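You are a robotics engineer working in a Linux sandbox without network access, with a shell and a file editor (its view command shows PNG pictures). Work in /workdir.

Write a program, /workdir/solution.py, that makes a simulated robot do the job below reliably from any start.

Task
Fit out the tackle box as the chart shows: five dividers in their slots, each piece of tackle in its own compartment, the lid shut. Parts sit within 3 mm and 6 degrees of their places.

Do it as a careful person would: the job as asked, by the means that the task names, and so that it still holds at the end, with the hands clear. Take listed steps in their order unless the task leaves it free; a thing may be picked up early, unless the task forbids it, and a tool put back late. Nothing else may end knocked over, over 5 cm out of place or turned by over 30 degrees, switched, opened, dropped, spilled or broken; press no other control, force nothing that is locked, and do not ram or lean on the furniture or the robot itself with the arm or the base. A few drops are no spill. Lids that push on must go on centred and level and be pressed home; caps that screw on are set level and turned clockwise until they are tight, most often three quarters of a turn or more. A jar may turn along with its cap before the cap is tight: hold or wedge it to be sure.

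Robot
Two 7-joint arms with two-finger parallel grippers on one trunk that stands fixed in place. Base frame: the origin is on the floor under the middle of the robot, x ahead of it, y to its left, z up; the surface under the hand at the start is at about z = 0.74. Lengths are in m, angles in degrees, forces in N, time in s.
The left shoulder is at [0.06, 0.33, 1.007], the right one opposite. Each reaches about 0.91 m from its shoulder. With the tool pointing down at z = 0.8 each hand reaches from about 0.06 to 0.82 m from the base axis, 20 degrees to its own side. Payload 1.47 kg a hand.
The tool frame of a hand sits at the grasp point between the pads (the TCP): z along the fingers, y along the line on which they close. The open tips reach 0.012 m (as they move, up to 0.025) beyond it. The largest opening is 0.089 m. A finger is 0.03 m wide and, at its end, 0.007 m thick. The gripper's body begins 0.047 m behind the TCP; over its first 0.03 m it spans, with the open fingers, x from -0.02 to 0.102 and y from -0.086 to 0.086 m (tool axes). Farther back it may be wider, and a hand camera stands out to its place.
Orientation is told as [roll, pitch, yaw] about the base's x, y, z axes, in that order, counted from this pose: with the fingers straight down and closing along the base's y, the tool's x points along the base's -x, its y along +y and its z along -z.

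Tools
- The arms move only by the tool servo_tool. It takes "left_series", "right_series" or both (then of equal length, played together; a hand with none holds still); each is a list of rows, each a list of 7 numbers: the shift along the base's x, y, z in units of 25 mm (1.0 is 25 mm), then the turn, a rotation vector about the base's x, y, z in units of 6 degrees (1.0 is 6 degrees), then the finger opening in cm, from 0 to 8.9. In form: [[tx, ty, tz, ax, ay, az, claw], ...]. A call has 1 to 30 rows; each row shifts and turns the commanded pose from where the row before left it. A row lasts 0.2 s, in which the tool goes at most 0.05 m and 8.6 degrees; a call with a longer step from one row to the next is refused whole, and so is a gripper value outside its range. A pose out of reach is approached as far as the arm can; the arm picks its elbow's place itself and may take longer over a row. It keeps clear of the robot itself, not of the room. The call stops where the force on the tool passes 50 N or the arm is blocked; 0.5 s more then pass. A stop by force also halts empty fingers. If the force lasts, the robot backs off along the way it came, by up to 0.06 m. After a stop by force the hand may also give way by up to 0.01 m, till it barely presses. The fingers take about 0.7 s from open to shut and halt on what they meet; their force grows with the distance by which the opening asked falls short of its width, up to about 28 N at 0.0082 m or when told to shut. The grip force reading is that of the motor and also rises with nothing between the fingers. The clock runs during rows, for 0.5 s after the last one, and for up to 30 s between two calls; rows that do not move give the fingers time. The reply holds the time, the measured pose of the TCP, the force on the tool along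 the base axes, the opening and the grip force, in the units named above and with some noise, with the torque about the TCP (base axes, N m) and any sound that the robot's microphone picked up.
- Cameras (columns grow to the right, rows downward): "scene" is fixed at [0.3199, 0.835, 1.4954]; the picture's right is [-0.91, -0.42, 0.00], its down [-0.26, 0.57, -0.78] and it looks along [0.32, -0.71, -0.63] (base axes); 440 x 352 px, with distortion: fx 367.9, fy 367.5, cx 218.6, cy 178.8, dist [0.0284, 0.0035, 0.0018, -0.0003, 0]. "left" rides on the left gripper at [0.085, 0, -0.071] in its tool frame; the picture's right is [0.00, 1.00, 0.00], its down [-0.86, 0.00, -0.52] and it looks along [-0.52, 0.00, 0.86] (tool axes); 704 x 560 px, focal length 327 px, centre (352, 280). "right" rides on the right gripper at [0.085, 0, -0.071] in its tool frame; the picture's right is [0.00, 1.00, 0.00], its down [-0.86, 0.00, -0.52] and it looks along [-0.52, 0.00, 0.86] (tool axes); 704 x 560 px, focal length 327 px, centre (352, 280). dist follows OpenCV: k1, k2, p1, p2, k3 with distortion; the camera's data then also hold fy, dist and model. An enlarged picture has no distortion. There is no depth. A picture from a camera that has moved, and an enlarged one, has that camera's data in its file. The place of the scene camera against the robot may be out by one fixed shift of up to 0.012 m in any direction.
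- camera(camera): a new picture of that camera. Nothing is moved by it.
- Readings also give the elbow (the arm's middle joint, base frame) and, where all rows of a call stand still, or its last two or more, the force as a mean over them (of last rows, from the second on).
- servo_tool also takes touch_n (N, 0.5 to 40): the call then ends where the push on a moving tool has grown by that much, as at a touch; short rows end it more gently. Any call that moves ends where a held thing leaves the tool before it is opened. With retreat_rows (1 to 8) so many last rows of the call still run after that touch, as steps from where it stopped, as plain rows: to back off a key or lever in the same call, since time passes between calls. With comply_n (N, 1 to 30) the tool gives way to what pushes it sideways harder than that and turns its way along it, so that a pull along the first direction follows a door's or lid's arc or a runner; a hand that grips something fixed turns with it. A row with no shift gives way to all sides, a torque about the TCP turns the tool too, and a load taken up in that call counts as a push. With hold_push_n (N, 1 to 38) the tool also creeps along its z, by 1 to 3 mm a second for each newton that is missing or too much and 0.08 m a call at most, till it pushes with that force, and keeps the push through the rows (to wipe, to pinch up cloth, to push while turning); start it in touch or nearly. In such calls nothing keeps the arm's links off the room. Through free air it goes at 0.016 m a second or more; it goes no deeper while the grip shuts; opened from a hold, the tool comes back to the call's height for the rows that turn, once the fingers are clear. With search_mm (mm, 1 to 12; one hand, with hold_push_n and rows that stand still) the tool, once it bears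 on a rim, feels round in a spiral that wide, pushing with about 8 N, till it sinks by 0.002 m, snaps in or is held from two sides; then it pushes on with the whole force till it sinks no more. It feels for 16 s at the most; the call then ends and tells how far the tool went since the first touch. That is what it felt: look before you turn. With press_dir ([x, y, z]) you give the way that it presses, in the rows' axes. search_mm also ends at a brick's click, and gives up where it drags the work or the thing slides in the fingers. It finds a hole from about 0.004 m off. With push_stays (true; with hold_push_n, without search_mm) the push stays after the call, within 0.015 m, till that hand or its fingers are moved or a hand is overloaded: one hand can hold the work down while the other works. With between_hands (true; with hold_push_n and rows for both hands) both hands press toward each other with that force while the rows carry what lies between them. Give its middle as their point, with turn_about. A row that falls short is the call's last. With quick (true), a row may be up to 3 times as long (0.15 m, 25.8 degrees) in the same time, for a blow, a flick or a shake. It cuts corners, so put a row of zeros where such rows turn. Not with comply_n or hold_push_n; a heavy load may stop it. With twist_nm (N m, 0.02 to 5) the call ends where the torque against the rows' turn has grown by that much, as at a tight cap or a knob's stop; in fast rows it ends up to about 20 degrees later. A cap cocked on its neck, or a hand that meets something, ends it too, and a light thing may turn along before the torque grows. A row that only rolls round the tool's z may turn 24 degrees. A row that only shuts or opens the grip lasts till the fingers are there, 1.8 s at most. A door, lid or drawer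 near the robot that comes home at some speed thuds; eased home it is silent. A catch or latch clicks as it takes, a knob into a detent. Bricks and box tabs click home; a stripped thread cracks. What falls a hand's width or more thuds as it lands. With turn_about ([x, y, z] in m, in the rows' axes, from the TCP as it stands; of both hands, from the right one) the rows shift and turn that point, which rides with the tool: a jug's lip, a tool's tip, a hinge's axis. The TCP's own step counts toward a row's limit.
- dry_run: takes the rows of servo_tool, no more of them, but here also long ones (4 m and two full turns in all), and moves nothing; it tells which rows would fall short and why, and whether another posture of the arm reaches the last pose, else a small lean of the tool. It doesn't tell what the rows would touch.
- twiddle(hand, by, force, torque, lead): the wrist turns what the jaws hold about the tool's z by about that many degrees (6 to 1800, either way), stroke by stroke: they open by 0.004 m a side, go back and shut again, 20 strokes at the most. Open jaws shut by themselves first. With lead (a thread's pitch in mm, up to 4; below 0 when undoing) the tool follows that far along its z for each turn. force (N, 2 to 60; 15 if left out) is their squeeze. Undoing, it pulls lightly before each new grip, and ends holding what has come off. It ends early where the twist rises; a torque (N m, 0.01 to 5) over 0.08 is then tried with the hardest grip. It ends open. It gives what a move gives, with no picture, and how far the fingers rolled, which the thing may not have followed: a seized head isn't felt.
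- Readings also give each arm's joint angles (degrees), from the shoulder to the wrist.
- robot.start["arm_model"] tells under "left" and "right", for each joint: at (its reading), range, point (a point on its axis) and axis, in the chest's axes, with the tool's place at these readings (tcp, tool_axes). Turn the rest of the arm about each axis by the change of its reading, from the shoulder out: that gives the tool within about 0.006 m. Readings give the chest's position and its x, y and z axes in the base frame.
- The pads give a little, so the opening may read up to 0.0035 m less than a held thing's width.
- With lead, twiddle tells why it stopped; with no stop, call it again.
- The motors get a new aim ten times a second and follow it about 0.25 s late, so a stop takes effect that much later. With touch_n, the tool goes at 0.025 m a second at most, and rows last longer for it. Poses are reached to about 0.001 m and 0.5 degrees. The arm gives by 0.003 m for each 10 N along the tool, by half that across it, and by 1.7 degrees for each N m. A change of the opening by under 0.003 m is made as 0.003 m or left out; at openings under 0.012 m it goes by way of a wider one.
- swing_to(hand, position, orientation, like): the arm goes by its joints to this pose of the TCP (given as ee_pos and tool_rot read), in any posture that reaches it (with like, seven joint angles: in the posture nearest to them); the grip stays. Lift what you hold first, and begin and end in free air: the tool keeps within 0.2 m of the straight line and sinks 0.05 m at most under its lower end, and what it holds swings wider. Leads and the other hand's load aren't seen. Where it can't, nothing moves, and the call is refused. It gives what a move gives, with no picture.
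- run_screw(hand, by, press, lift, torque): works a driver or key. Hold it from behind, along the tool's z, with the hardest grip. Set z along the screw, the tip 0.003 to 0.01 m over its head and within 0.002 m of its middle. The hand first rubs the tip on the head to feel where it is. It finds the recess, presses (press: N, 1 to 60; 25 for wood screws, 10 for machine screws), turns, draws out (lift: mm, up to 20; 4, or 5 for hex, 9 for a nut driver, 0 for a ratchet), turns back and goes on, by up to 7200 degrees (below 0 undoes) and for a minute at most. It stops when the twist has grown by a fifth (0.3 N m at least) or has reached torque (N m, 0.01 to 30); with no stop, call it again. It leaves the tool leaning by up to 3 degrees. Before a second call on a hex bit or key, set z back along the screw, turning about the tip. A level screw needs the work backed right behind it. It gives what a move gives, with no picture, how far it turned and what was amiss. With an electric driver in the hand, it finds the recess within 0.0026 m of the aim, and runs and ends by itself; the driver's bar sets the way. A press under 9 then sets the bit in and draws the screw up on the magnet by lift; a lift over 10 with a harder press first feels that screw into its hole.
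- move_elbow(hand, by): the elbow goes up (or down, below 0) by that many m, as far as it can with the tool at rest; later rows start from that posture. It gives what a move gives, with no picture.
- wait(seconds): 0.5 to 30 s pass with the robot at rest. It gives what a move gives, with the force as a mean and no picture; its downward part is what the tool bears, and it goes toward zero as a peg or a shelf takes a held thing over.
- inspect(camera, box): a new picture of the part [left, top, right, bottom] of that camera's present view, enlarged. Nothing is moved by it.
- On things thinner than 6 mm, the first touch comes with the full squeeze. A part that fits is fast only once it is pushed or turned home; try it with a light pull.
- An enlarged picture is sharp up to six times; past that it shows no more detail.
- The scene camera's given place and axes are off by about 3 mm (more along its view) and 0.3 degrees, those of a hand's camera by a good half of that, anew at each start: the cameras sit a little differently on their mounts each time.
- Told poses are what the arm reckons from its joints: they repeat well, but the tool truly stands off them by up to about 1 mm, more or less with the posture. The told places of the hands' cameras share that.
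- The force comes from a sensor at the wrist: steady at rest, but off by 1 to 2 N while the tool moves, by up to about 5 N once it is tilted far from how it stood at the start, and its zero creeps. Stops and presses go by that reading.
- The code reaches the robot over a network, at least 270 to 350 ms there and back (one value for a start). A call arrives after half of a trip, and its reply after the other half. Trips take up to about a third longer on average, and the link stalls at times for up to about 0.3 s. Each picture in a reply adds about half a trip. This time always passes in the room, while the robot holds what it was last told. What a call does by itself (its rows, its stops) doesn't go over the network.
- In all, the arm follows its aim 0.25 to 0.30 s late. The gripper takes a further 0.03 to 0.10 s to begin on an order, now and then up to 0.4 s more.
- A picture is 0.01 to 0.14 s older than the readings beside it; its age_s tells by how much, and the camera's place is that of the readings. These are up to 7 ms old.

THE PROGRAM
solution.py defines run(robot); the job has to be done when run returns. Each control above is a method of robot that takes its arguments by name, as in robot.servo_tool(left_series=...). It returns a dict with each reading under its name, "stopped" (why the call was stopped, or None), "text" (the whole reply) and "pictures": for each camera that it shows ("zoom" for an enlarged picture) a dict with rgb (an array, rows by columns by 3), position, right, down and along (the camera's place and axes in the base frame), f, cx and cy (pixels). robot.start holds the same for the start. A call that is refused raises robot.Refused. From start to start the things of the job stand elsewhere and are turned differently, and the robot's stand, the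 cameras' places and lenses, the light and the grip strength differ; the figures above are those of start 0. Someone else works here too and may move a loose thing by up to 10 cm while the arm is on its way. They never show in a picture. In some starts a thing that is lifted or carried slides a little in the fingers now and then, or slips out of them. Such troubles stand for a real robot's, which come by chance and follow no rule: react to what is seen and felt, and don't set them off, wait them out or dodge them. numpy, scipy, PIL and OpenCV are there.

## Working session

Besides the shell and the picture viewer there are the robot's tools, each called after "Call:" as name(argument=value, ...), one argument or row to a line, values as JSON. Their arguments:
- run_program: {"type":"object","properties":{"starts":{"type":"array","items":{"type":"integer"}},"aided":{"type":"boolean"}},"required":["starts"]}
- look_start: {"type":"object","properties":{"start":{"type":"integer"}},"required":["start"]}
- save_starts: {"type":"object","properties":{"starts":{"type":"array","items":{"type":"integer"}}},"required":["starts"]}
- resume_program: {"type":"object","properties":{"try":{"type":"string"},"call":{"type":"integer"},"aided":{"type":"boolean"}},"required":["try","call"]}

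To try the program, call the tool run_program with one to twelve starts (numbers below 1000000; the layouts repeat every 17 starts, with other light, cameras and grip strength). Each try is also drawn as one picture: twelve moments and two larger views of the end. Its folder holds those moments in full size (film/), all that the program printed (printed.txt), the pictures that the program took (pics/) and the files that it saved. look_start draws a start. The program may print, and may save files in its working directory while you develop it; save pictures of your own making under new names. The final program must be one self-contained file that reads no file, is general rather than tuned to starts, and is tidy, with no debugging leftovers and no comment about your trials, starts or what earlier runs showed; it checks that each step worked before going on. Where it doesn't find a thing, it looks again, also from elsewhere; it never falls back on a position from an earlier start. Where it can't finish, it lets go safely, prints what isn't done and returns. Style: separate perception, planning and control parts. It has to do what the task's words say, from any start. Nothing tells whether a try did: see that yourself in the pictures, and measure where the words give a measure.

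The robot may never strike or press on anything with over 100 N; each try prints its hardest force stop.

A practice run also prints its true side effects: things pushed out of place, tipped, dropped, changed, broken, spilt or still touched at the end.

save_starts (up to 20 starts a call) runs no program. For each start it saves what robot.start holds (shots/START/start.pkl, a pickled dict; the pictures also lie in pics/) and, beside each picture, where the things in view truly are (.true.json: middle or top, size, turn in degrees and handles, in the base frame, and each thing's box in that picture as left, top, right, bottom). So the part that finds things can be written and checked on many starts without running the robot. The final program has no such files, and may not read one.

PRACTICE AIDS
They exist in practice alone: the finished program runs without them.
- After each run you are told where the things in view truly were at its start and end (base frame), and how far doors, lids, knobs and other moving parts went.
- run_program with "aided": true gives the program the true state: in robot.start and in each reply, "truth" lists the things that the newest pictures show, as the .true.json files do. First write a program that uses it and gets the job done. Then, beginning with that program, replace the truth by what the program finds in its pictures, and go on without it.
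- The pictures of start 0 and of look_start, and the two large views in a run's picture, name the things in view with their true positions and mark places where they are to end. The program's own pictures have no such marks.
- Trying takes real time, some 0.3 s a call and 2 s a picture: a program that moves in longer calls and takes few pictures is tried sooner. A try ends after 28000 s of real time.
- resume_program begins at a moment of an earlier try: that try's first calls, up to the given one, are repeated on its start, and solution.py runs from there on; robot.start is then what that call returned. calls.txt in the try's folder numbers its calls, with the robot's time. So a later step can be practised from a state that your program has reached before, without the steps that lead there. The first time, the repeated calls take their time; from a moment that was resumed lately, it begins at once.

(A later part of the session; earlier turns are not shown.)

```bash
cd /workdir && cp dev/final_f.py solution.py && cat src/*.py | cmp - solution.py && wc -l solution.py src/*.py && ls runs | tail -25 && ls runs/075_start491 | head -30
```

```text
  2953 solution.py
   126 src/a_head.py
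   305 src/b_models.py
    91 src/c_view.py
   148 src/d_box.py
   489 src/e_things.py
   132 src/f_chart.py
   109 src/j_plan.py
   471 src/k_scene.py
   150 src/l_moves.py
   220 src/m_control.py
   294 src/n_scout.py
   207 src/p_handle.py
   211 src/q_job.py
  5906 total
073_start461
073_start462
073_start463
073_start467
073_start472
074_start476
074_start477
074_start478
074_start479
074_start480
074_start481
074_start482
074_start483
074_start484
074_start485
075_start486
075_start487
075_start488
075_start489
075_start490
075_start491
075_start492
075_start494
075_start495
075_start500
calls.txt
film
film.png
log.txt
pics
printed.txt
solution.py
v007.pkl
v009.pkl
v011.pkl
v013.pkl
v015.pkl
v017.pkl
v019.pkl
v021.pkl
v023.pkl
v025.pkl
v028.pkl
v030.pkl
v032.pkl
v034.pkl
v036.pkl
v038.pkl
v040.pkl
v042.pkl
v048.pkl
v055.pkl
v057.pkl
v058.pkl
v059.pkl
```

```bash
cd /workdir && cat solution.py | head -700
```

```text
"""Fits out a tackle box as its chart shows: dividers, then tackle, then the lid.

The file has six parts: geometry, the models of the things, perception, planning, control, and the job itself.
Lengths are in metres and angles in degrees.
"""
import heapq
from collections import Counter
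from dataclasses import dataclass, field, replace
from functools import cached_property, lru_cache, partial, reduce
from itertools import islice, product, takewhile

import cv2
import numpy as np
from scipy import ndimage
from scipy.optimize import least_squares, linear_sum_assignment
from scipy.spatial import ConvexHull
from scipy.spatial.transform import Rotation

# ======================================================================================================================
# Geometry
# ======================================================================================================================

UP = np.array([0.0, 0.0, 1.0])
FINGERS_DOWN = np.diag([-1.0, 1.0, -1.0])


def turn(vector):
    """The rotation matrix of a rotation vector."""
    return cv2.Rodrigues(np.radians(np.asarray(vector, float)))[0]


def turn_vector(matrix):
    return Rotation.from_matrix(matrix).as_rotvec(degrees=True)


def spin(yaw):
    return turn(UP * yaw)


def unit(vector):
    return np.asarray(vector, float) / np.linalg.norm(vector)


def wrap(angle, period=360.0):
    return (angle + period / 2) % period - period / 2


def cross(a, b):
    return np.array([a[1] * b[2] - a[2] * b[1], a[2] * b[0] - a[0] * b[2], a[0] * b[1] - a[1] * b[0]])


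def angle_between(a, b):
    return float(np.degrees(np.arctan2(np.linalg.norm(cross(a, b)), np.dot(a, b))))


def heading(vector):
    return float(np.degrees(np.arctan2(vector[1], vector[0])))


def swing(source, target):
    """The shortest rotation vector that takes one direction to another."""
    axis = cross(source, target)
    return axis / max(np.linalg.norm(axis), 1e-12) * angle_between(source, target)


def grid(*axes):
    return np.stack(np.meshgrid(*axes, indexing="ij"), -1).reshape(-1, len(axes))


@dataclass(frozen=True, eq=False)
class Pose:
    """A frame: its origin p and the matrix R whose columns are its axes."""
    p: np.ndarray = field(default_factory=lambda: np.zeros(3))
    R: np.ndarray = field(default_factory=lambda: np.eye(3))

    def __matmul__(self, other):
        return Pose(self.p + self.R @ other.p, self.R @ other.R)

    def inverse(self):
        return Pose(-self.R.T @ self.p, self.R.T)

    def apply(self, points):
        return np.asarray(points, float) @ self.R.T + self.p

    def local(self, points):
        return (np.asarray(points, float) - self.p) @ self.R

    def shifted(self, vector):
        return Pose(self.p + vector, self.R)

    def turned(self, vector):
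        """Turned about its own origin by a rotation vector given in the base's axes."""
        return Pose(self.p, turn(vector) @ self.R)

    def raised(self, height):
        return self.shifted(UP * height)

    def at_height(self, z):
        return self.raised(z - self.p[2])

    def turned_about(self, point, vector):
        return Pose(point + turn(vector) @ (self.p - point), turn(vector) @ self.R)

    def apart(self, other):
        """The distance and the angle between two poses."""
        return float(np.linalg.norm(self.p - other.p)), float(np.linalg.norm(turn_vector(self.R @ other.R.T)))

    @property
    def yaw(self):
        return heading(self.R[:, 0])


def level_pose(x, y, z, yaw):
    return Pose(np.array([x, y, z], float), spin(yaw))


def tool_pose(position, yaw=0.0, pitch=0.0, roll=0.0):
    """A tool pose with the fingers down; a positive pitch swings the finger tips toward the hand camera's side."""
    return Pose(np.array(position, float), spin(yaw) @ turn([0, pitch, 0]) @ turn([roll, 0, 0]) @ FINGERS_DOWN)


def lean_and_yaw(matrix):
    """Splits a tool's orientation into a yaw of the upright tool and a lean (a rotation vector) after it."""
    lean = swing(-UP, matrix[:, 2])
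    return lean, heading((turn(-lean) @ matrix @ FINGERS_DOWN)[:, 0])


# ======================================================================================================================
# Models of the things and of the hand
# ======================================================================================================================

TABLE_Z = 0.74
WORK_AREA = np.array([[0.15, -0.75], [0.92, 0.6]])
PLACE_SHIFT, PLACE_ANGLE = 0.003, 6.0  # How far a part may sit off its place.

# The box's frame lies in the middle of its rim, x toward the hinge and y to the left.
BOX_HALF = np.array([0.0825, 0.116])
BOX_HEIGHT = 0.036
WALL = 0.003
LANES, SLOTS = 3, 5
LANE_PITCH = (2 * BOX_HALF[0] - WALL) / LANES
SLOT_PITCH = 2 * (BOX_HALF[1] - WALL) / (SLOTS + 1)
RIM_Z = TABLE_Z + BOX_HEIGHT
FLOOR_Z = TABLE_Z + 0.0035


def lane_x(lane):
    """Lanes count from the front."""
    return (lane - (LANES - 1) / 2) * LANE_PITCH


def slot_y(slot):
    """Slots count from 1 at the left; 0 and SLOTS + 1 are the end walls."""
    return ((SLOTS + 1) / 2 - slot) * SLOT_PITCH


WIDE_OPEN = 0.0888
CAMERA = Pose(np.array([0.085, 0.0, -0.071]), turn([0, -31.1, 0]) @ spin(90))


def tip_reach(gap):
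    """How far the finger tips stand out beyond the TCP; they swing on links."""
    return float(np.sqrt(0.055 ** 2 - (gap / 2 - 0.009) ** 2)) - 0.0299


@dataclass(frozen=True, eq=False)
class Block:
    """A cuboid: the pose of its middle and its half sizes."""
    pose: Pose
    half: np.ndarray

    @staticmethod
    def spanning(low, high, frame=Pose()):
        low, high = np.array(low, float), np.array(high, float)
        return Block(frame @ Pose((low + high) / 2), np.abs(high - low) / 2)

    def moved(self, frame):
        return Block(frame @ self.pose, self.half)

    def distance(self, points):
        """How far one point, or each of a list of points, lies outside the block; below 0 inside it."""
        excess = np.ascontiguousarray((np.abs(self.pose.local(points)) - self.half).T)
        return np.sqrt((np.maximum(excess, 0) ** 2).sum(0)) + np.minimum(excess.max(0), 0)

    def entry(self, origin, rays):
        """After how many of its lengths each ray from the origin enters the block; infinite where it misses."""
        start, along = self.pose.local(origin), rays @ self.pose.R + 1e-12
        first, second = (-self.half - start) / along, (self.half - start) / along
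        near, far = np.minimum(first, second).max(-1), np.maximum(first, second).min(-1)
        return np.where((near <= far) & (near > 0), near, np.inf)

    def grown(self, margin):
        return Block(self.pose, self.half + margin)

    def corners(self):
        return self.pose.apply(grid([-1, 1], [-1, 1], [-1, 1]) * self.half)

    def surface(self, spacing):
        points = grid(*(np.linspace(-1, 1, int(np.ceil(2 * half / spacing)) + 1) for half in self.half))
        return self.pose.apply(points[np.abs(points).max(1) > 0.999] * self.half)


PAD_HALF = 0.015


def finger_blocks(gap):
    """The fingers in the tool frame: a plate with a narrower bar on its back, which tapers toward the tip."""
    tip, pad = tip_reach(gap), gap / 2
    layers = ((PAD_HALF, 0, 0.0075, 0), (0.009, 0.0075, 0.01, 0.0015), (0.009, 0.01, 0.0137, 0.006))
    return [Block.spanning((-width, side * (pad + inner), tip - low), (width, side * (pad + outer), tip - 0.044))
            for side in (-1, 1) for width, inner, outer, low in layers]


def body_blocks(gap):
    """The rest of the hand in the tool frame: links, housing, wrist and camera."""
    tip, pad, elbow = tip_reach(gap), gap / 2, 0.054 + 0.37 * gap
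    blocks = [Block.spanning((-0.027, -0.054, -0.045), (0.027, 0.054, -0.080)),
              Block.spanning((-0.057, -0.050, -0.080), (0.045, 0.050, -0.150)),
              Block.spanning((-0.050, -0.050, -0.150), (0.050, 0.050, -0.290)),
              Block.spanning((0.045, -0.016, -0.064), (0.104, 0.016, -0.125))]
    for side in (-1, 1):
        blocks += [Block.spanning((-0.015, side * pad, tip - 0.039), (0.015, side * (pad + 0.018), tip - 0.070)),
                   Block.spanning((-0.009, side * pad, tip - 0.049), (0.009, side * (pad + 0.028), tip - 0.070)),
                   Block.spanning((-0.008, side * pad, tip - 0.057), (0.008, side * (pad + 0.038), tip - 0.080)),
                   Block.spanning((-0.008, side * 0.04, tip - 0.066), (0.008, side * elbow, tip - 0.095))]
    return blocks


def hand_blocks(tool, gap):
    return [block.moved(tool) for block in finger_blocks(gap) + body_blocks(gap)]


def floor_block(box):
    return Block.spanning((*-BOX_HALF, -BOX_HEIGHT), (*BOX_HALF, FLOOR_Z - RIM_Z), box)


def wall_blocks(box):
    x, y = BOX_HALF
    spans = [((middle - WALL / 2, -y, -BOX_HEIGHT), (middle + WALL / 2, y, 0))
             for middle in lane_x(np.arange(LANES + 1) - 0.5)]
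    spans += [((-x, side * y, -BOX_HEIGHT), (x, side * (y - WALL), 0)) for side in (-1, 1)]
    return [Block.spanning(low, high, box) for low, high in spans]


def rib_blocks(box):
    """The pairs of ribs that form the slots."""
    return [Block(box @ Pose(np.array([x, y, -BOX_HEIGHT / 2 - 0.001])), np.array([0.0045, 0.004, BOX_HEIGHT / 2]))
            for x, y in grid(lane_x(np.arange(LANES + 1) - 0.5), slot_y(np.arange(1, SLOTS + 1)))]


LID_OPEN = 125.0
HINGE = np.array([0.084, 0.0, 0.001])
LID_LENGTH, TAB_END = 0.167, 0.180


def lid_frame(box, angle):
    """The lid's frame: the origin on the hinge, the lid along -x."""
    return box @ Pose(HINGE, turn([0, angle, 0]))


def lid_blocks(box, angle=LID_OPEN):
    frame = lid_frame(box, angle)
    return [Block.spanning((0, -BOX_HALF[1], -0.001), (-LID_LENGTH, BOX_HALF[1], 0.003), frame),
            Block.spanning((-LID_LENGTH, -0.02, -0.001), (-TAB_END, 0.02, 0.004), frame)]


def spindle(profile, flatness=1.0):
    """Points on a body along x, from its half widths in mm at places along it."""
    angles = np.linspace(0, 2 * np.pi, 16, endpoint=False)
    return np.array([(x, width * np.cos(angle), flatness * width * np.sin(angle))
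                     for x, width in profile.items() for angle in angles]) / 1000


def drum(profile):
    """Points on a body round z, from its radii in mm at heights along it."""
    angles = np.linspace(0, 2 * np.pi, 32, endpoint=False)
    return np.array([(radius * np.cos(angle), radius * np.sin(angle), z)
                     for z, radius in profile.items() for angle in angles]) / 1000


def slab(*size):
    return grid([-1, 1], [-1, 1], [-1, 1]) * size / 2000


def lure(profile):
    return spindle(profile, 8 / max(profile.values()))


@dataclass(frozen=True)
class Hold:
    """A place for the pads on a thing, with a cost for choosing it.

    The finger tips reach past the thing's middle by the bite. Lengthwise the pads are centred on the place or, with a
    side of -1 or 1, begin there and lie wholly on that side of it.
    """
    bite: float
    place: float = 0.0
    side: int = 0
    cost: float = 0.0


def lure_holds(tails, waist):
    """Fingers fit into a lane only round a lure's thin tail; its waist serves for moving it on the table."""
    return (*(Hold(0.006, place, -1, cost) for place, cost in zip(tails, (0, 1, 8))), Hold(0.0055, waist, 0, 3))


@dataclass(frozen=True, eq=False)
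class Kind:
    """A kind of thing: its convex parts, and the ranges of hue, saturation and value of its own colour.

    A long thing has x toward its head or its white stem, a round one z along its axis, a plate y through its faces.
    A mottled thing shows its colours on at least the coloured share of its outline, round the mark along its x.
    It lies at the pitch. The shades are its colours where it mirrors a lamp or lies in the dark. An eye is given by its
    place along x, how far to either side it may show, and the colour of its ring. Counting lip and eyelets, its middle
    lies at the centre in its x and y.
    """
    name: str
    form: str
    parts: tuple
    colour: tuple
    holds: tuple = ()
    mottled: bool = True
    coloured: float = 0.3
    mark: float = 0.0
    pitch: float = 0.0
    shades: tuple = ()
    eye: tuple = None
    centre: tuple = (0.0, 0.0)

    @cached_property
    def points(self):
        return np.concatenate(self.parts)

    @cached_property
    def half(self):
        return np.abs(self.points).max(0)

    @cached_property
    def faces(self):
        return [np.unique(ConvexHull(part).equations.round(6), axis=0) for part in self.parts]

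    @cached_property
    def skin(self):
        """Points about a millimetre apart along all of the thing's edges."""
        edges = [part[[face[corner - 1], face[corner]]] for part in self.parts for face in ConvexHull(part).simplices
                 for corner in range(3)]
        points = np.concatenate([np.linspace(*edge, int(np.linalg.norm(edge[1] - edge[0]) / 0.001) + 2)
                                 for edge in edges])
        return points[np.unique(points.round(3), axis=0, return_index=True)[1]]

    @cached_property
    def rough_skin(self):
        return self.skin[np.unique(np.round(self.skin / 0.004), axis=0, return_index=True)[1]]

    def resting(self, pose, z):
        """The pose at that height at which the thing's lowest point lies on the level z."""
        return pose.raised(z - pose.apply(self.points)[:, 2].min())


MINNOW = Kind("minnow", "long", (lure({44: 2, 37: 5.5, 29: 8.3, 19: 9.9, 9: 10.2, -1: 9.6, -11: 8.2, -46: 2}),),
              ((100, 150), (0.3, 1), (0.12, 1)), lure_holds((-0.021, -0.015, -0.03), 0.007), centre=(0.0004, 0.0008))
PENCIL = Kind("pencil", "long",
              (lure({46: 2.5, 38: 5.5, 28: 8, 15: 9.6, 0: 10.5, -12: 10.2, -24: 8.6, -35: 6.1, -46: 2}),),
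              ((300, 345), (0.16, 1), (0.15, 1)),
              (*lure_holds((-0.022, -0.027, -0.034), -0.003), Hold(0.006, 0.022, 1, 1)),
              eye=(0.034, 0.003, ((15, 75), (0.08, 0.6), (0.1, 1))), centre=(0.0009, 0.0))
CRANK = Kind("crank", "long",
             (lure({27: 2, 23: 7.5, 16.5: 10.8, 9.5: 12.3, 2.5: 12.5, -6.5: 11, -15.5: 7.5, -27.5: 2}),),
             ((19, 31), (0.62, 1), (0.2, 1)), lure_holds((-0.0055, -0.008, -0.0155), 0.0035),
             shades=(((22, 38), (0.54, 1), (0.88, 1)),), eye=(0.0165, 0.006, ((35, 75), (0.15, 0.55), (0.1, 1))),
             centre=(0.0014, 0.0))
POPPER = Kind("popper", "long", (lure({40: 11, 10: 11.5, 0: 11, -10: 9.3, -20: 7, -40: 2.3}),),
              ((347, 369), (0.42, 1), (0.12, 1)), lure_holds((-0.019, -0.014, -0.027), 0.005), mark=-0.005)
FLOAT = Kind("float", "long", (spindle({27: 1.3, 10: 4.8, -2: 7.5, -10: 8.8, -15: 8.8, -22: 6, -26: 2}),
                               spindle({50: 1.3, 20: 1.3}), spindle({-20: 2, -50: 2})),
             ((6, 20), (0.58, 1), (0.2, 1)),
             (Hold(0.0055, -0.002), Hold(0.0055, -0.009, 0, 0.5), Hold(0.0055, 0.004, 1, 4), Hold(0.0035, 0.013, 1, 8),
              Hold(0.003, 0.016, 1, 12), Hold(0.0026, 0.019, 1, 14), Hold(0.0022, 0.022, 1, 16)),
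             coloured=0.18, mark=-0.026, pitch=7.0)
< truncated lines 380-393 >
...(50, 62), (0.36, 1), (0.78, 1))))
SHINING_EDGE = ((36, 66), (0.12, 1), (0.6, 1))
DIVIDER_COUNT = 5
DRAWING_HALF = np.array([0.1125, 0.16])
TABLE_WOOD = ((14, 30), (0.12, 0.65), (0.12, 1))
LIGHT_WOOD = ((30, 45), (0.15, 1), (0.15, 1))
BOARD = Kind("tackle board", "board", (slab(220, 230, 12),), LIGHT_WOOD, mottled=False)
RACK = Kind("divider rack", "board", (slab(100, 200, 12),), LIGHT_WOOD, mottled=False)
BOARD_Z = TABLE_Z + 2 * BOARD.half[2]

TABLE = Block.spanning((0.1, -1.5, 0), (1.5, 1.5, TABLE_Z))
RACK_PITCH, RAIL_HEIGHT = 0.04, 0.008


def board_blocks(board):
    """The tackle board with the rails and pegs of its cradle."""
    top = BOARD.half[2]
    return ([Block(board, BOARD.half)]
            + [Block.spanning((x - 0.002, 0.029, top), (x + 0.002, 0.053, top + 0.005), board) for x in (0.018, 0.038)]
            + [Block.spanning((0.022, y - 0.003, top), (0.036, y + 0.003, top + 0.007), board) for y in (0.007, 0.09)])


def rack_places(rack):
    """The poses in which dividers stand in the rack."""
    return [rack @ Pose(np.array([0, RACK_PITCH * (place - (DIVIDER_COUNT - 1) / 2), RACK.half[2] + DIVIDER.half[2]]))
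            for place in range(DIVIDER_COUNT)]


def rack_blocks(rack):
    """The rack with a pair of rails at each place."""
    low = -DIVIDER.half[2]
    return [Block(rack, RACK.half)] + [
        Block.spanning((-0.029, side * 0.0025, low), (0.029, side * 0.0065, low + RAIL_HEIGHT), place)
        for place in rack_places(rack) for side in (-1, 1)]


def divider_seat(box, lane, slot):
    return box @ Pose(np.array([lane_x(lane), slot_y(slot), FLOOR_Z - RIM_Z + DIVIDER.half[2]]))


# ======================================================================================================================
# Perception
# ======================================================================================================================

TINTS = 80


def white_point(picture):
    """A camera's colour cast, from the grey floor that shows beside the warmer wood in a picture's upper half."""
    rgb = np.asarray(picture["rgb"], np.float32) / 255
    rgb = cv2.GaussianBlur(rgb[:len(rgb) // 2], (0, 0), 1.5).reshape(-1, 3)
    rgb = rgb[(rgb.min(1) > 0.08) & (rgb.max(1) < 0.95)]
    if len(rgb) < 500:
        return np.ones(3, np.float32)
    coolness = np.log(rgb[:, 2] / rgb[:, 0])
    white = np.median(rgb[coolness > np.percentile(coolness, 90) - 0.15], 0)
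    return white / white.mean()


class View:
    """A hand camera's picture with the camera's pose, corrected for its colour cast and the error of its mount.

    It may come with an enlarged view of the thing that it was taken of.
    """

    def __init__(self, picture, side, mount_error, white, hands):
        axes = np.column_stack([picture["right"], picture["down"], picture["along"]])
        self.told = Pose(np.array(picture["position"], float), Rotation.from_matrix(axes).as_matrix())
        self.camera = self.told @ mount_error
        self.focal = float(picture["f"])
        self.centre = np.array([picture["cx"], picture["cy"]], float) - 0.5
        self.rgb = np.minimum(np.asarray(picture["rgb"], np.float32) / 255 / white, 1 / white.max())
        self.hue, self.sat, self.val = cv2.split(cv2.cvtColor(cv2.GaussianBlur(self.rgb, (0, 0), 0.8),
                                                              cv2.COLOR_RGB2HSV))
        self.side, self.hands, self.enlarged, self._masks = side, list(hands), None, {}

    @cached_property
    def tint(self):
        """Each pixel's colour, apart from its brightness, as two indices below TINTS."""
        level = np.log(cv2.GaussianBlur(self.rgb, (0, 0), 0.8) + 0.04)
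        return np.clip((level[..., [0, 2]] - level[..., [1]]) / 0.03 + TINTS / 2, 0, TINTS - 1).astype(np.uint8)

    def project(self, points):
        local = self.camera.local(points)
        return local[..., :2] / np.maximum(local[..., 2:], 1e-3) * self.focal + self.centre

    def rays(self, pixels):
        flat = (np.asarray(pixels, float) - self.centre) / self.focal
        return np.concatenate([flat, np.ones_like(flat[..., :1])], -1) @ self.camera.R.T

    def on_level(self, pixels, z):
        rays = self.rays(pixels)
        return self.camera.p + rays * (z - self.camera.p[2]) / np.minimum(rays[..., 2:], -1e-3)

    def sample(self, image, points, outside=0.0):
        """The image's values where the points appear."""
        pixels = self.project(points)
        return ndimage.map_coordinates(np.asarray(image, np.float32), [pixels[..., 1], pixels[..., 0]], order=1,
                                       cval=outside)

    def hidden(self, pixels, depth, blocks=()):
        """Which pixels lie outside the picture, or show a hand or one of the blocks nearer than the depth."""
        rays, size = self.rays(pixels), np.array(self.val.shape[::-1])
        result = ((pixels < 2) | (pixels > size - 3)).any(-1)
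        for block in [*self.hands, *blocks]:
            result |= block.grown(0.0015).entry(self.camera.p, rays) < depth
        return result

    def pixel(self, point):
        return np.clip(np.round(self.project(point)), 0, np.array(self.val.shape[::-1]) - 1).astype(int)

    def faces(self, point, radius):
        """Whether a ball round the point comes into the picture."""
        depth, outside = self.depth(point), np.linalg.norm(self.project(point) - self.pixel(point))
        return depth > 0.04 and outside < 1 + radius * self.focal / depth

    def depth(self, point):
        return self.camera.local(point)[..., 2]

    def colour(self, hue, sat=(0, 1), val=(0, 1)):
        """The mask of pixels within the given ranges."""
        if (hue, sat, val) not in self._masks:
            self._masks[hue, sat, val] = (((self.hue - hue[0]) % 360 <= hue[1] - hue[0]) & (self.sat >= sat[0])
                                          & (self.sat <= sat[1]) & (self.val >= val[0])
                                          & (np.minimum(self.val, 1) <= val[1]))
        return self._masks[hue, sat, val]

    def own_colour(self, kind):
        return reduce(np.logical_or, (self.colour(*shade) for shade in kind.shades), self.colour(*kind.colour))


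# ---- The box ---------------------------------------------------------------------------------------------------------

def rim_stations():
    """Points on the middle lines of the walls' tops, clear of the ribs, and the directions across those lines."""
    long_walls = grid(lane_x(np.arange(LANES + 1) - 0.5), slot_y(np.arange(SLOTS + 1) + 0.5), [-0.008, 0.008])
    end_walls = grid(lane_x(np.arange(LANES)), np.array([-1, 1]) * (BOX_HALF[1] - WALL / 2), [-0.016, 0, 0.016])
    points = [(x, y + along, 0) for x, y, along in long_walls] + [(x + along, y, 0) for x, y, along in end_walls]
    across = [(1, 0, 0)] * len(long_walls) + [(0, 1, 0)] * len(end_walls)
    return np.array(points, float), np.array(across, float)


RIM_POINTS, RIM_ACROSS = rim_stations()


def box_green(view):
    return view.colour((60, 170), (0.12, 0.75), (0.08, 1))


def rim_brightness(view):
    """An image in which the walls' tops stand out from both the walls' sides and the wood around."""
    return view.rgb[..., 1] - 0.45 * view.rgb[..., 0]


def search_box(view, middle, reach, yaws, cell=0.0015):
    """The pose near a given middle at which the pattern of the walls' tops fits the picture best."""
    brightness, green = np.log(np.maximum(rim_brightness(view), 0.02)), box_green(view)
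    steps = np.arange(-reach - 0.13, reach + 0.13, cell)
    plane = np.pad(grid(steps, steps), ((0, 0), (0, 1))).reshape(len(steps), len(steps), 3)
    wall, size = round(WALL / cell), np.round(2 * BOX_HALF / cell).astype(int)
    best = (-np.inf, None)
    for yaw in yaws:
        points = level_pose(*middle[:2], RIM_Z, yaw).apply(plane)
        level, inside = view.sample(brightness, points), view.sample(green, points)
        score = 0.15 * ndimage.uniform_filter(inside, size)
        for axis, walls in enumerate((np.unique(RIM_POINTS[RIM_ACROSS[:, k] > 0, k]) for k in (0, 1))):
            ridge = level - (np.roll(level, wall, axis) + np.roll(level, -wall, axis)) / 2
            lines = ndimage.uniform_filter1d(np.clip(ridge, -0.3, 0.3) * inside, size[1 - axis], 1 - axis)
            score = score + sum(np.roll(lines, -round(offset / cell), axis) for offset in walls) / len(walls)
        score[np.abs(plane).max(-1) > reach] = -np.inf
        index = np.unravel_index(score.argmax(), score.shape)
        if score[index] > best[0]:
            best = (score[index], Pose(points[index], spin(yaw)))
    return best[1]


def measure_rim(view, box, reach):
    """Which rim stations are found within reach of where they are expected, and at which pixels."""
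    step, half = 0.0001, round(WALL / 2 / 0.0001)
    offsets = np.arange(-reach - WALL, reach + WALL + step / 2, step)
    along = RIM_ACROSS[:, [1, 0, 2]]
    points = (RIM_POINTS[:, None, None] + RIM_ACROSS[:, None, None] * offsets[:, None, None]
              + along[:, None, None] * np.linspace(-0.004, 0.004, 7)[:, None])
    profile = view.sample(rim_brightness(view), box.apply(points), np.nan).mean(2)
    slope = ndimage.gaussian_filter1d(profile, 2, axis=1, order=1)
    response = np.nan_to_num(slope[:, half:-3 * half] - slope[:, 3 * half:-half])
    peak = response.argmax(1)
    found = box.apply(RIM_POINTS + RIM_ACROSS * offsets[2 * half + peak][:, None])
    good = (peak > 0) & (peak < response.shape[1] - 1) & (response.max(1) > 0.002) & np.isfinite(profile).all(1)
    return good & (view.sample(box_green(view), found) > 0.5), view.project(found)


def rim_misfit(view, box, good, pixels):
    """How far, in mm, the found stations lie off the walls of a box at that pose."""
    return 1000 * ((box.local(view.on_level(pixels, box.p[2])) - RIM_POINTS) * RIM_ACROSS).sum(1)[good]


def outline_agrees(view, box):
    """Whether the green ends at each of the box's sides; its walls alone also fit when a whole lane off."""
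    body = Block.spanning((*-BOX_HALF, -BOX_HEIGHT), (*BOX_HALF, 0), box).grown(0.002)
    ground = view.colour((0, 45), (0, 0.54), (0.12, 1)) | view.colour((0, 360), (0, 0.08), (0.3, 1))
    green = box_green(view) & (view.sat > 0.2)
    lines = [(-0.003, 0.0), (0.0, -0.016), (0.005, -BOX_HEIGHT), *((out, 0.0) for out in (0.005, 0.015, 0.03, 0.045))]
    for axis, sign, (out, height) in product((0, 1), (-1, 1), lines):
        points = grid([sign * (BOX_HALF[axis] + out)], np.linspace(-0.95, 0.95, 24) * BOX_HALF[1 - axis], [height])
        points = box.apply(points[:, [axis, 1 - axis, 2]])
        shown = ~view.hidden(view.project(points), view.depth(points))
        if out > 0:
            shown &= body.entry(view.camera.p, points - view.camera.p) == np.inf
        if shown.sum() > 4 and view.sample(green if out > 0 else ground, points[shown]).mean() > 0.7:
            return False
    return True


def fit_box(view, guess):
    """The box's pose refined from a close guess, or None where too little of the rim agrees."""
    values = np.array([*guess.p * 1000, guess.yaw])

    def pose(v):
        return level_pose(*v[:3] / 1000, v[3])

    for reach in (0.004, 0.002, 0.001):
        good, pixels = measure_rim(view, pose(values), reach)
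        if good.sum() < 12:
            return None
        values = least_squares(lambda v: np.append(rim_misfit(view, pose(v), good, pixels), (v[2] - RIM_Z * 1000) / 10),
                               values, loss="cauchy", f_scale=reach * 250).x
    agree = RIM_POINTS[good][np.abs(rim_misfit(view, pose(values), good, pixels)) < 0.5]
    at_ends = np.abs(agree[:, 1]) > BOX_HALF[1] - WALL
    if len(agree) < 22 or at_ends.sum() < 3 or len(np.unique(agree[~at_ends, 0])) < 3:
        return None
    return pose(values) if outline_agrees(view, pose(values)) else None


def find_box(view):
    """The box's pose from the whole picture, or None."""
    mask = cv2.morphologyEx((box_green(view) & (view.sat > 0.2)).astype(np.uint8), cv2.MORPH_OPEN, np.ones((7, 7)))
    _, _, stats, middles = cv2.connectedComponentsWithStats(mask)
    for index in 1 + np.argsort(-stats[1:, cv2.CC_STAT_AREA])[:2]:
        rough = search_box(view, view.on_level(middles[index], RIM_Z - 0.01), 0.09, np.arange(-45, 46, 2.0))
        for lanes in (0, 1, -1):
            box = fit_box(view, rough.shifted(lanes * LANE_PITCH * rough.R[:, 0]))
            if box is not None:
                return box
    return None


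def follow_box(view, last):
    """The box's pose in a view, looked for first where it was last; None if it isn't seen."""
    return (fit_box(view, last) or fit_box(view, search_box(view, last.p, 0.015, last.yaw + np.arange(-4, 5, 2.0)))
            or find_box(view))


def rims_agree(views, box):
    return all((np.abs(rim_misfit(view, box, *measure_rim(view, box, 0.001))) < 0.5).sum() >= 20 for view in views)


def calibrate_mount(views, boxes):
    """The camera's mount error that makes several views of the box agree, and the box's pose.

    A turn about the tool's own axis is left out, since turning the wrist doesn't bring it to light.
    """
    measured = [measure_rim(view, box, 0.001) for view, box in zip(views, boxes)]

    def unpack(v):
        return Pose(v[:3] / 1000, turn(v[3:5] @ CAMERA.R[:2])), level_pose(v[5] / 1000, v[6] / 1000, RIM_Z, v[7])

    def misfit(v):
        error, box = unpack(v)
        for view in views:
            view.camera = view.told @ error
        parts = [rim_misfit(view, box, *found) for view, found in zip(views, measured)]
        return np.concatenate(parts + [v[:3] / 10, v[3:5] * 2])

    start = np.array([0, 0, 0, 0, 0, *boxes[0].p[:2] * 1000, boxes[0].yaw])
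    rough = least_squares(misfit, start, loss="soft_l1", f_scale=0.5).x
    return unpack(least_squares(misfit, rough, loss="cauchy", f_scale=0.4).x)


# ---- Loose things ----------------------------------------------------------------------------------------------------

@dataclass(eq=False)
class Sighting:
    """Where a thing was seen, and how well its outline there matches the views (0 to 1; 0 for a mere guess)."""
    kind: Kind
    pose: Pose
    match: float = 0.0
    views: tuple = ()

    def adopt(self, other):
        self.pose, self.match, self.views = other.pose, other.match, other.views

    def distance(self, points):
        local = self.pose.local(points)
        return np.min([(local @ faces[:, :3].T + faces[:, 3]).max(-1) for faces in self.kind.faces], 0)


def outlines(view, kind, pose):
    """The convex outline of each of the thing's parts in the picture."""
    pixels = [view.project(pose.apply(part)) for part in kind.parts]
    return [part[cv2.convexHull(part.astype(np.float32), returnPoints=False)[:, 0]] for part in pixels]


def outline_distance(view, kind, pose, pixels):
    """How far, in mm, the pixels lie outside the thing's outline."""
    distances = []
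    for corners in outlines(view, kind, pose):
        normals = (np.roll(corners, -1, 0) - corners) @ [[0, -1], [1, 0]]
```

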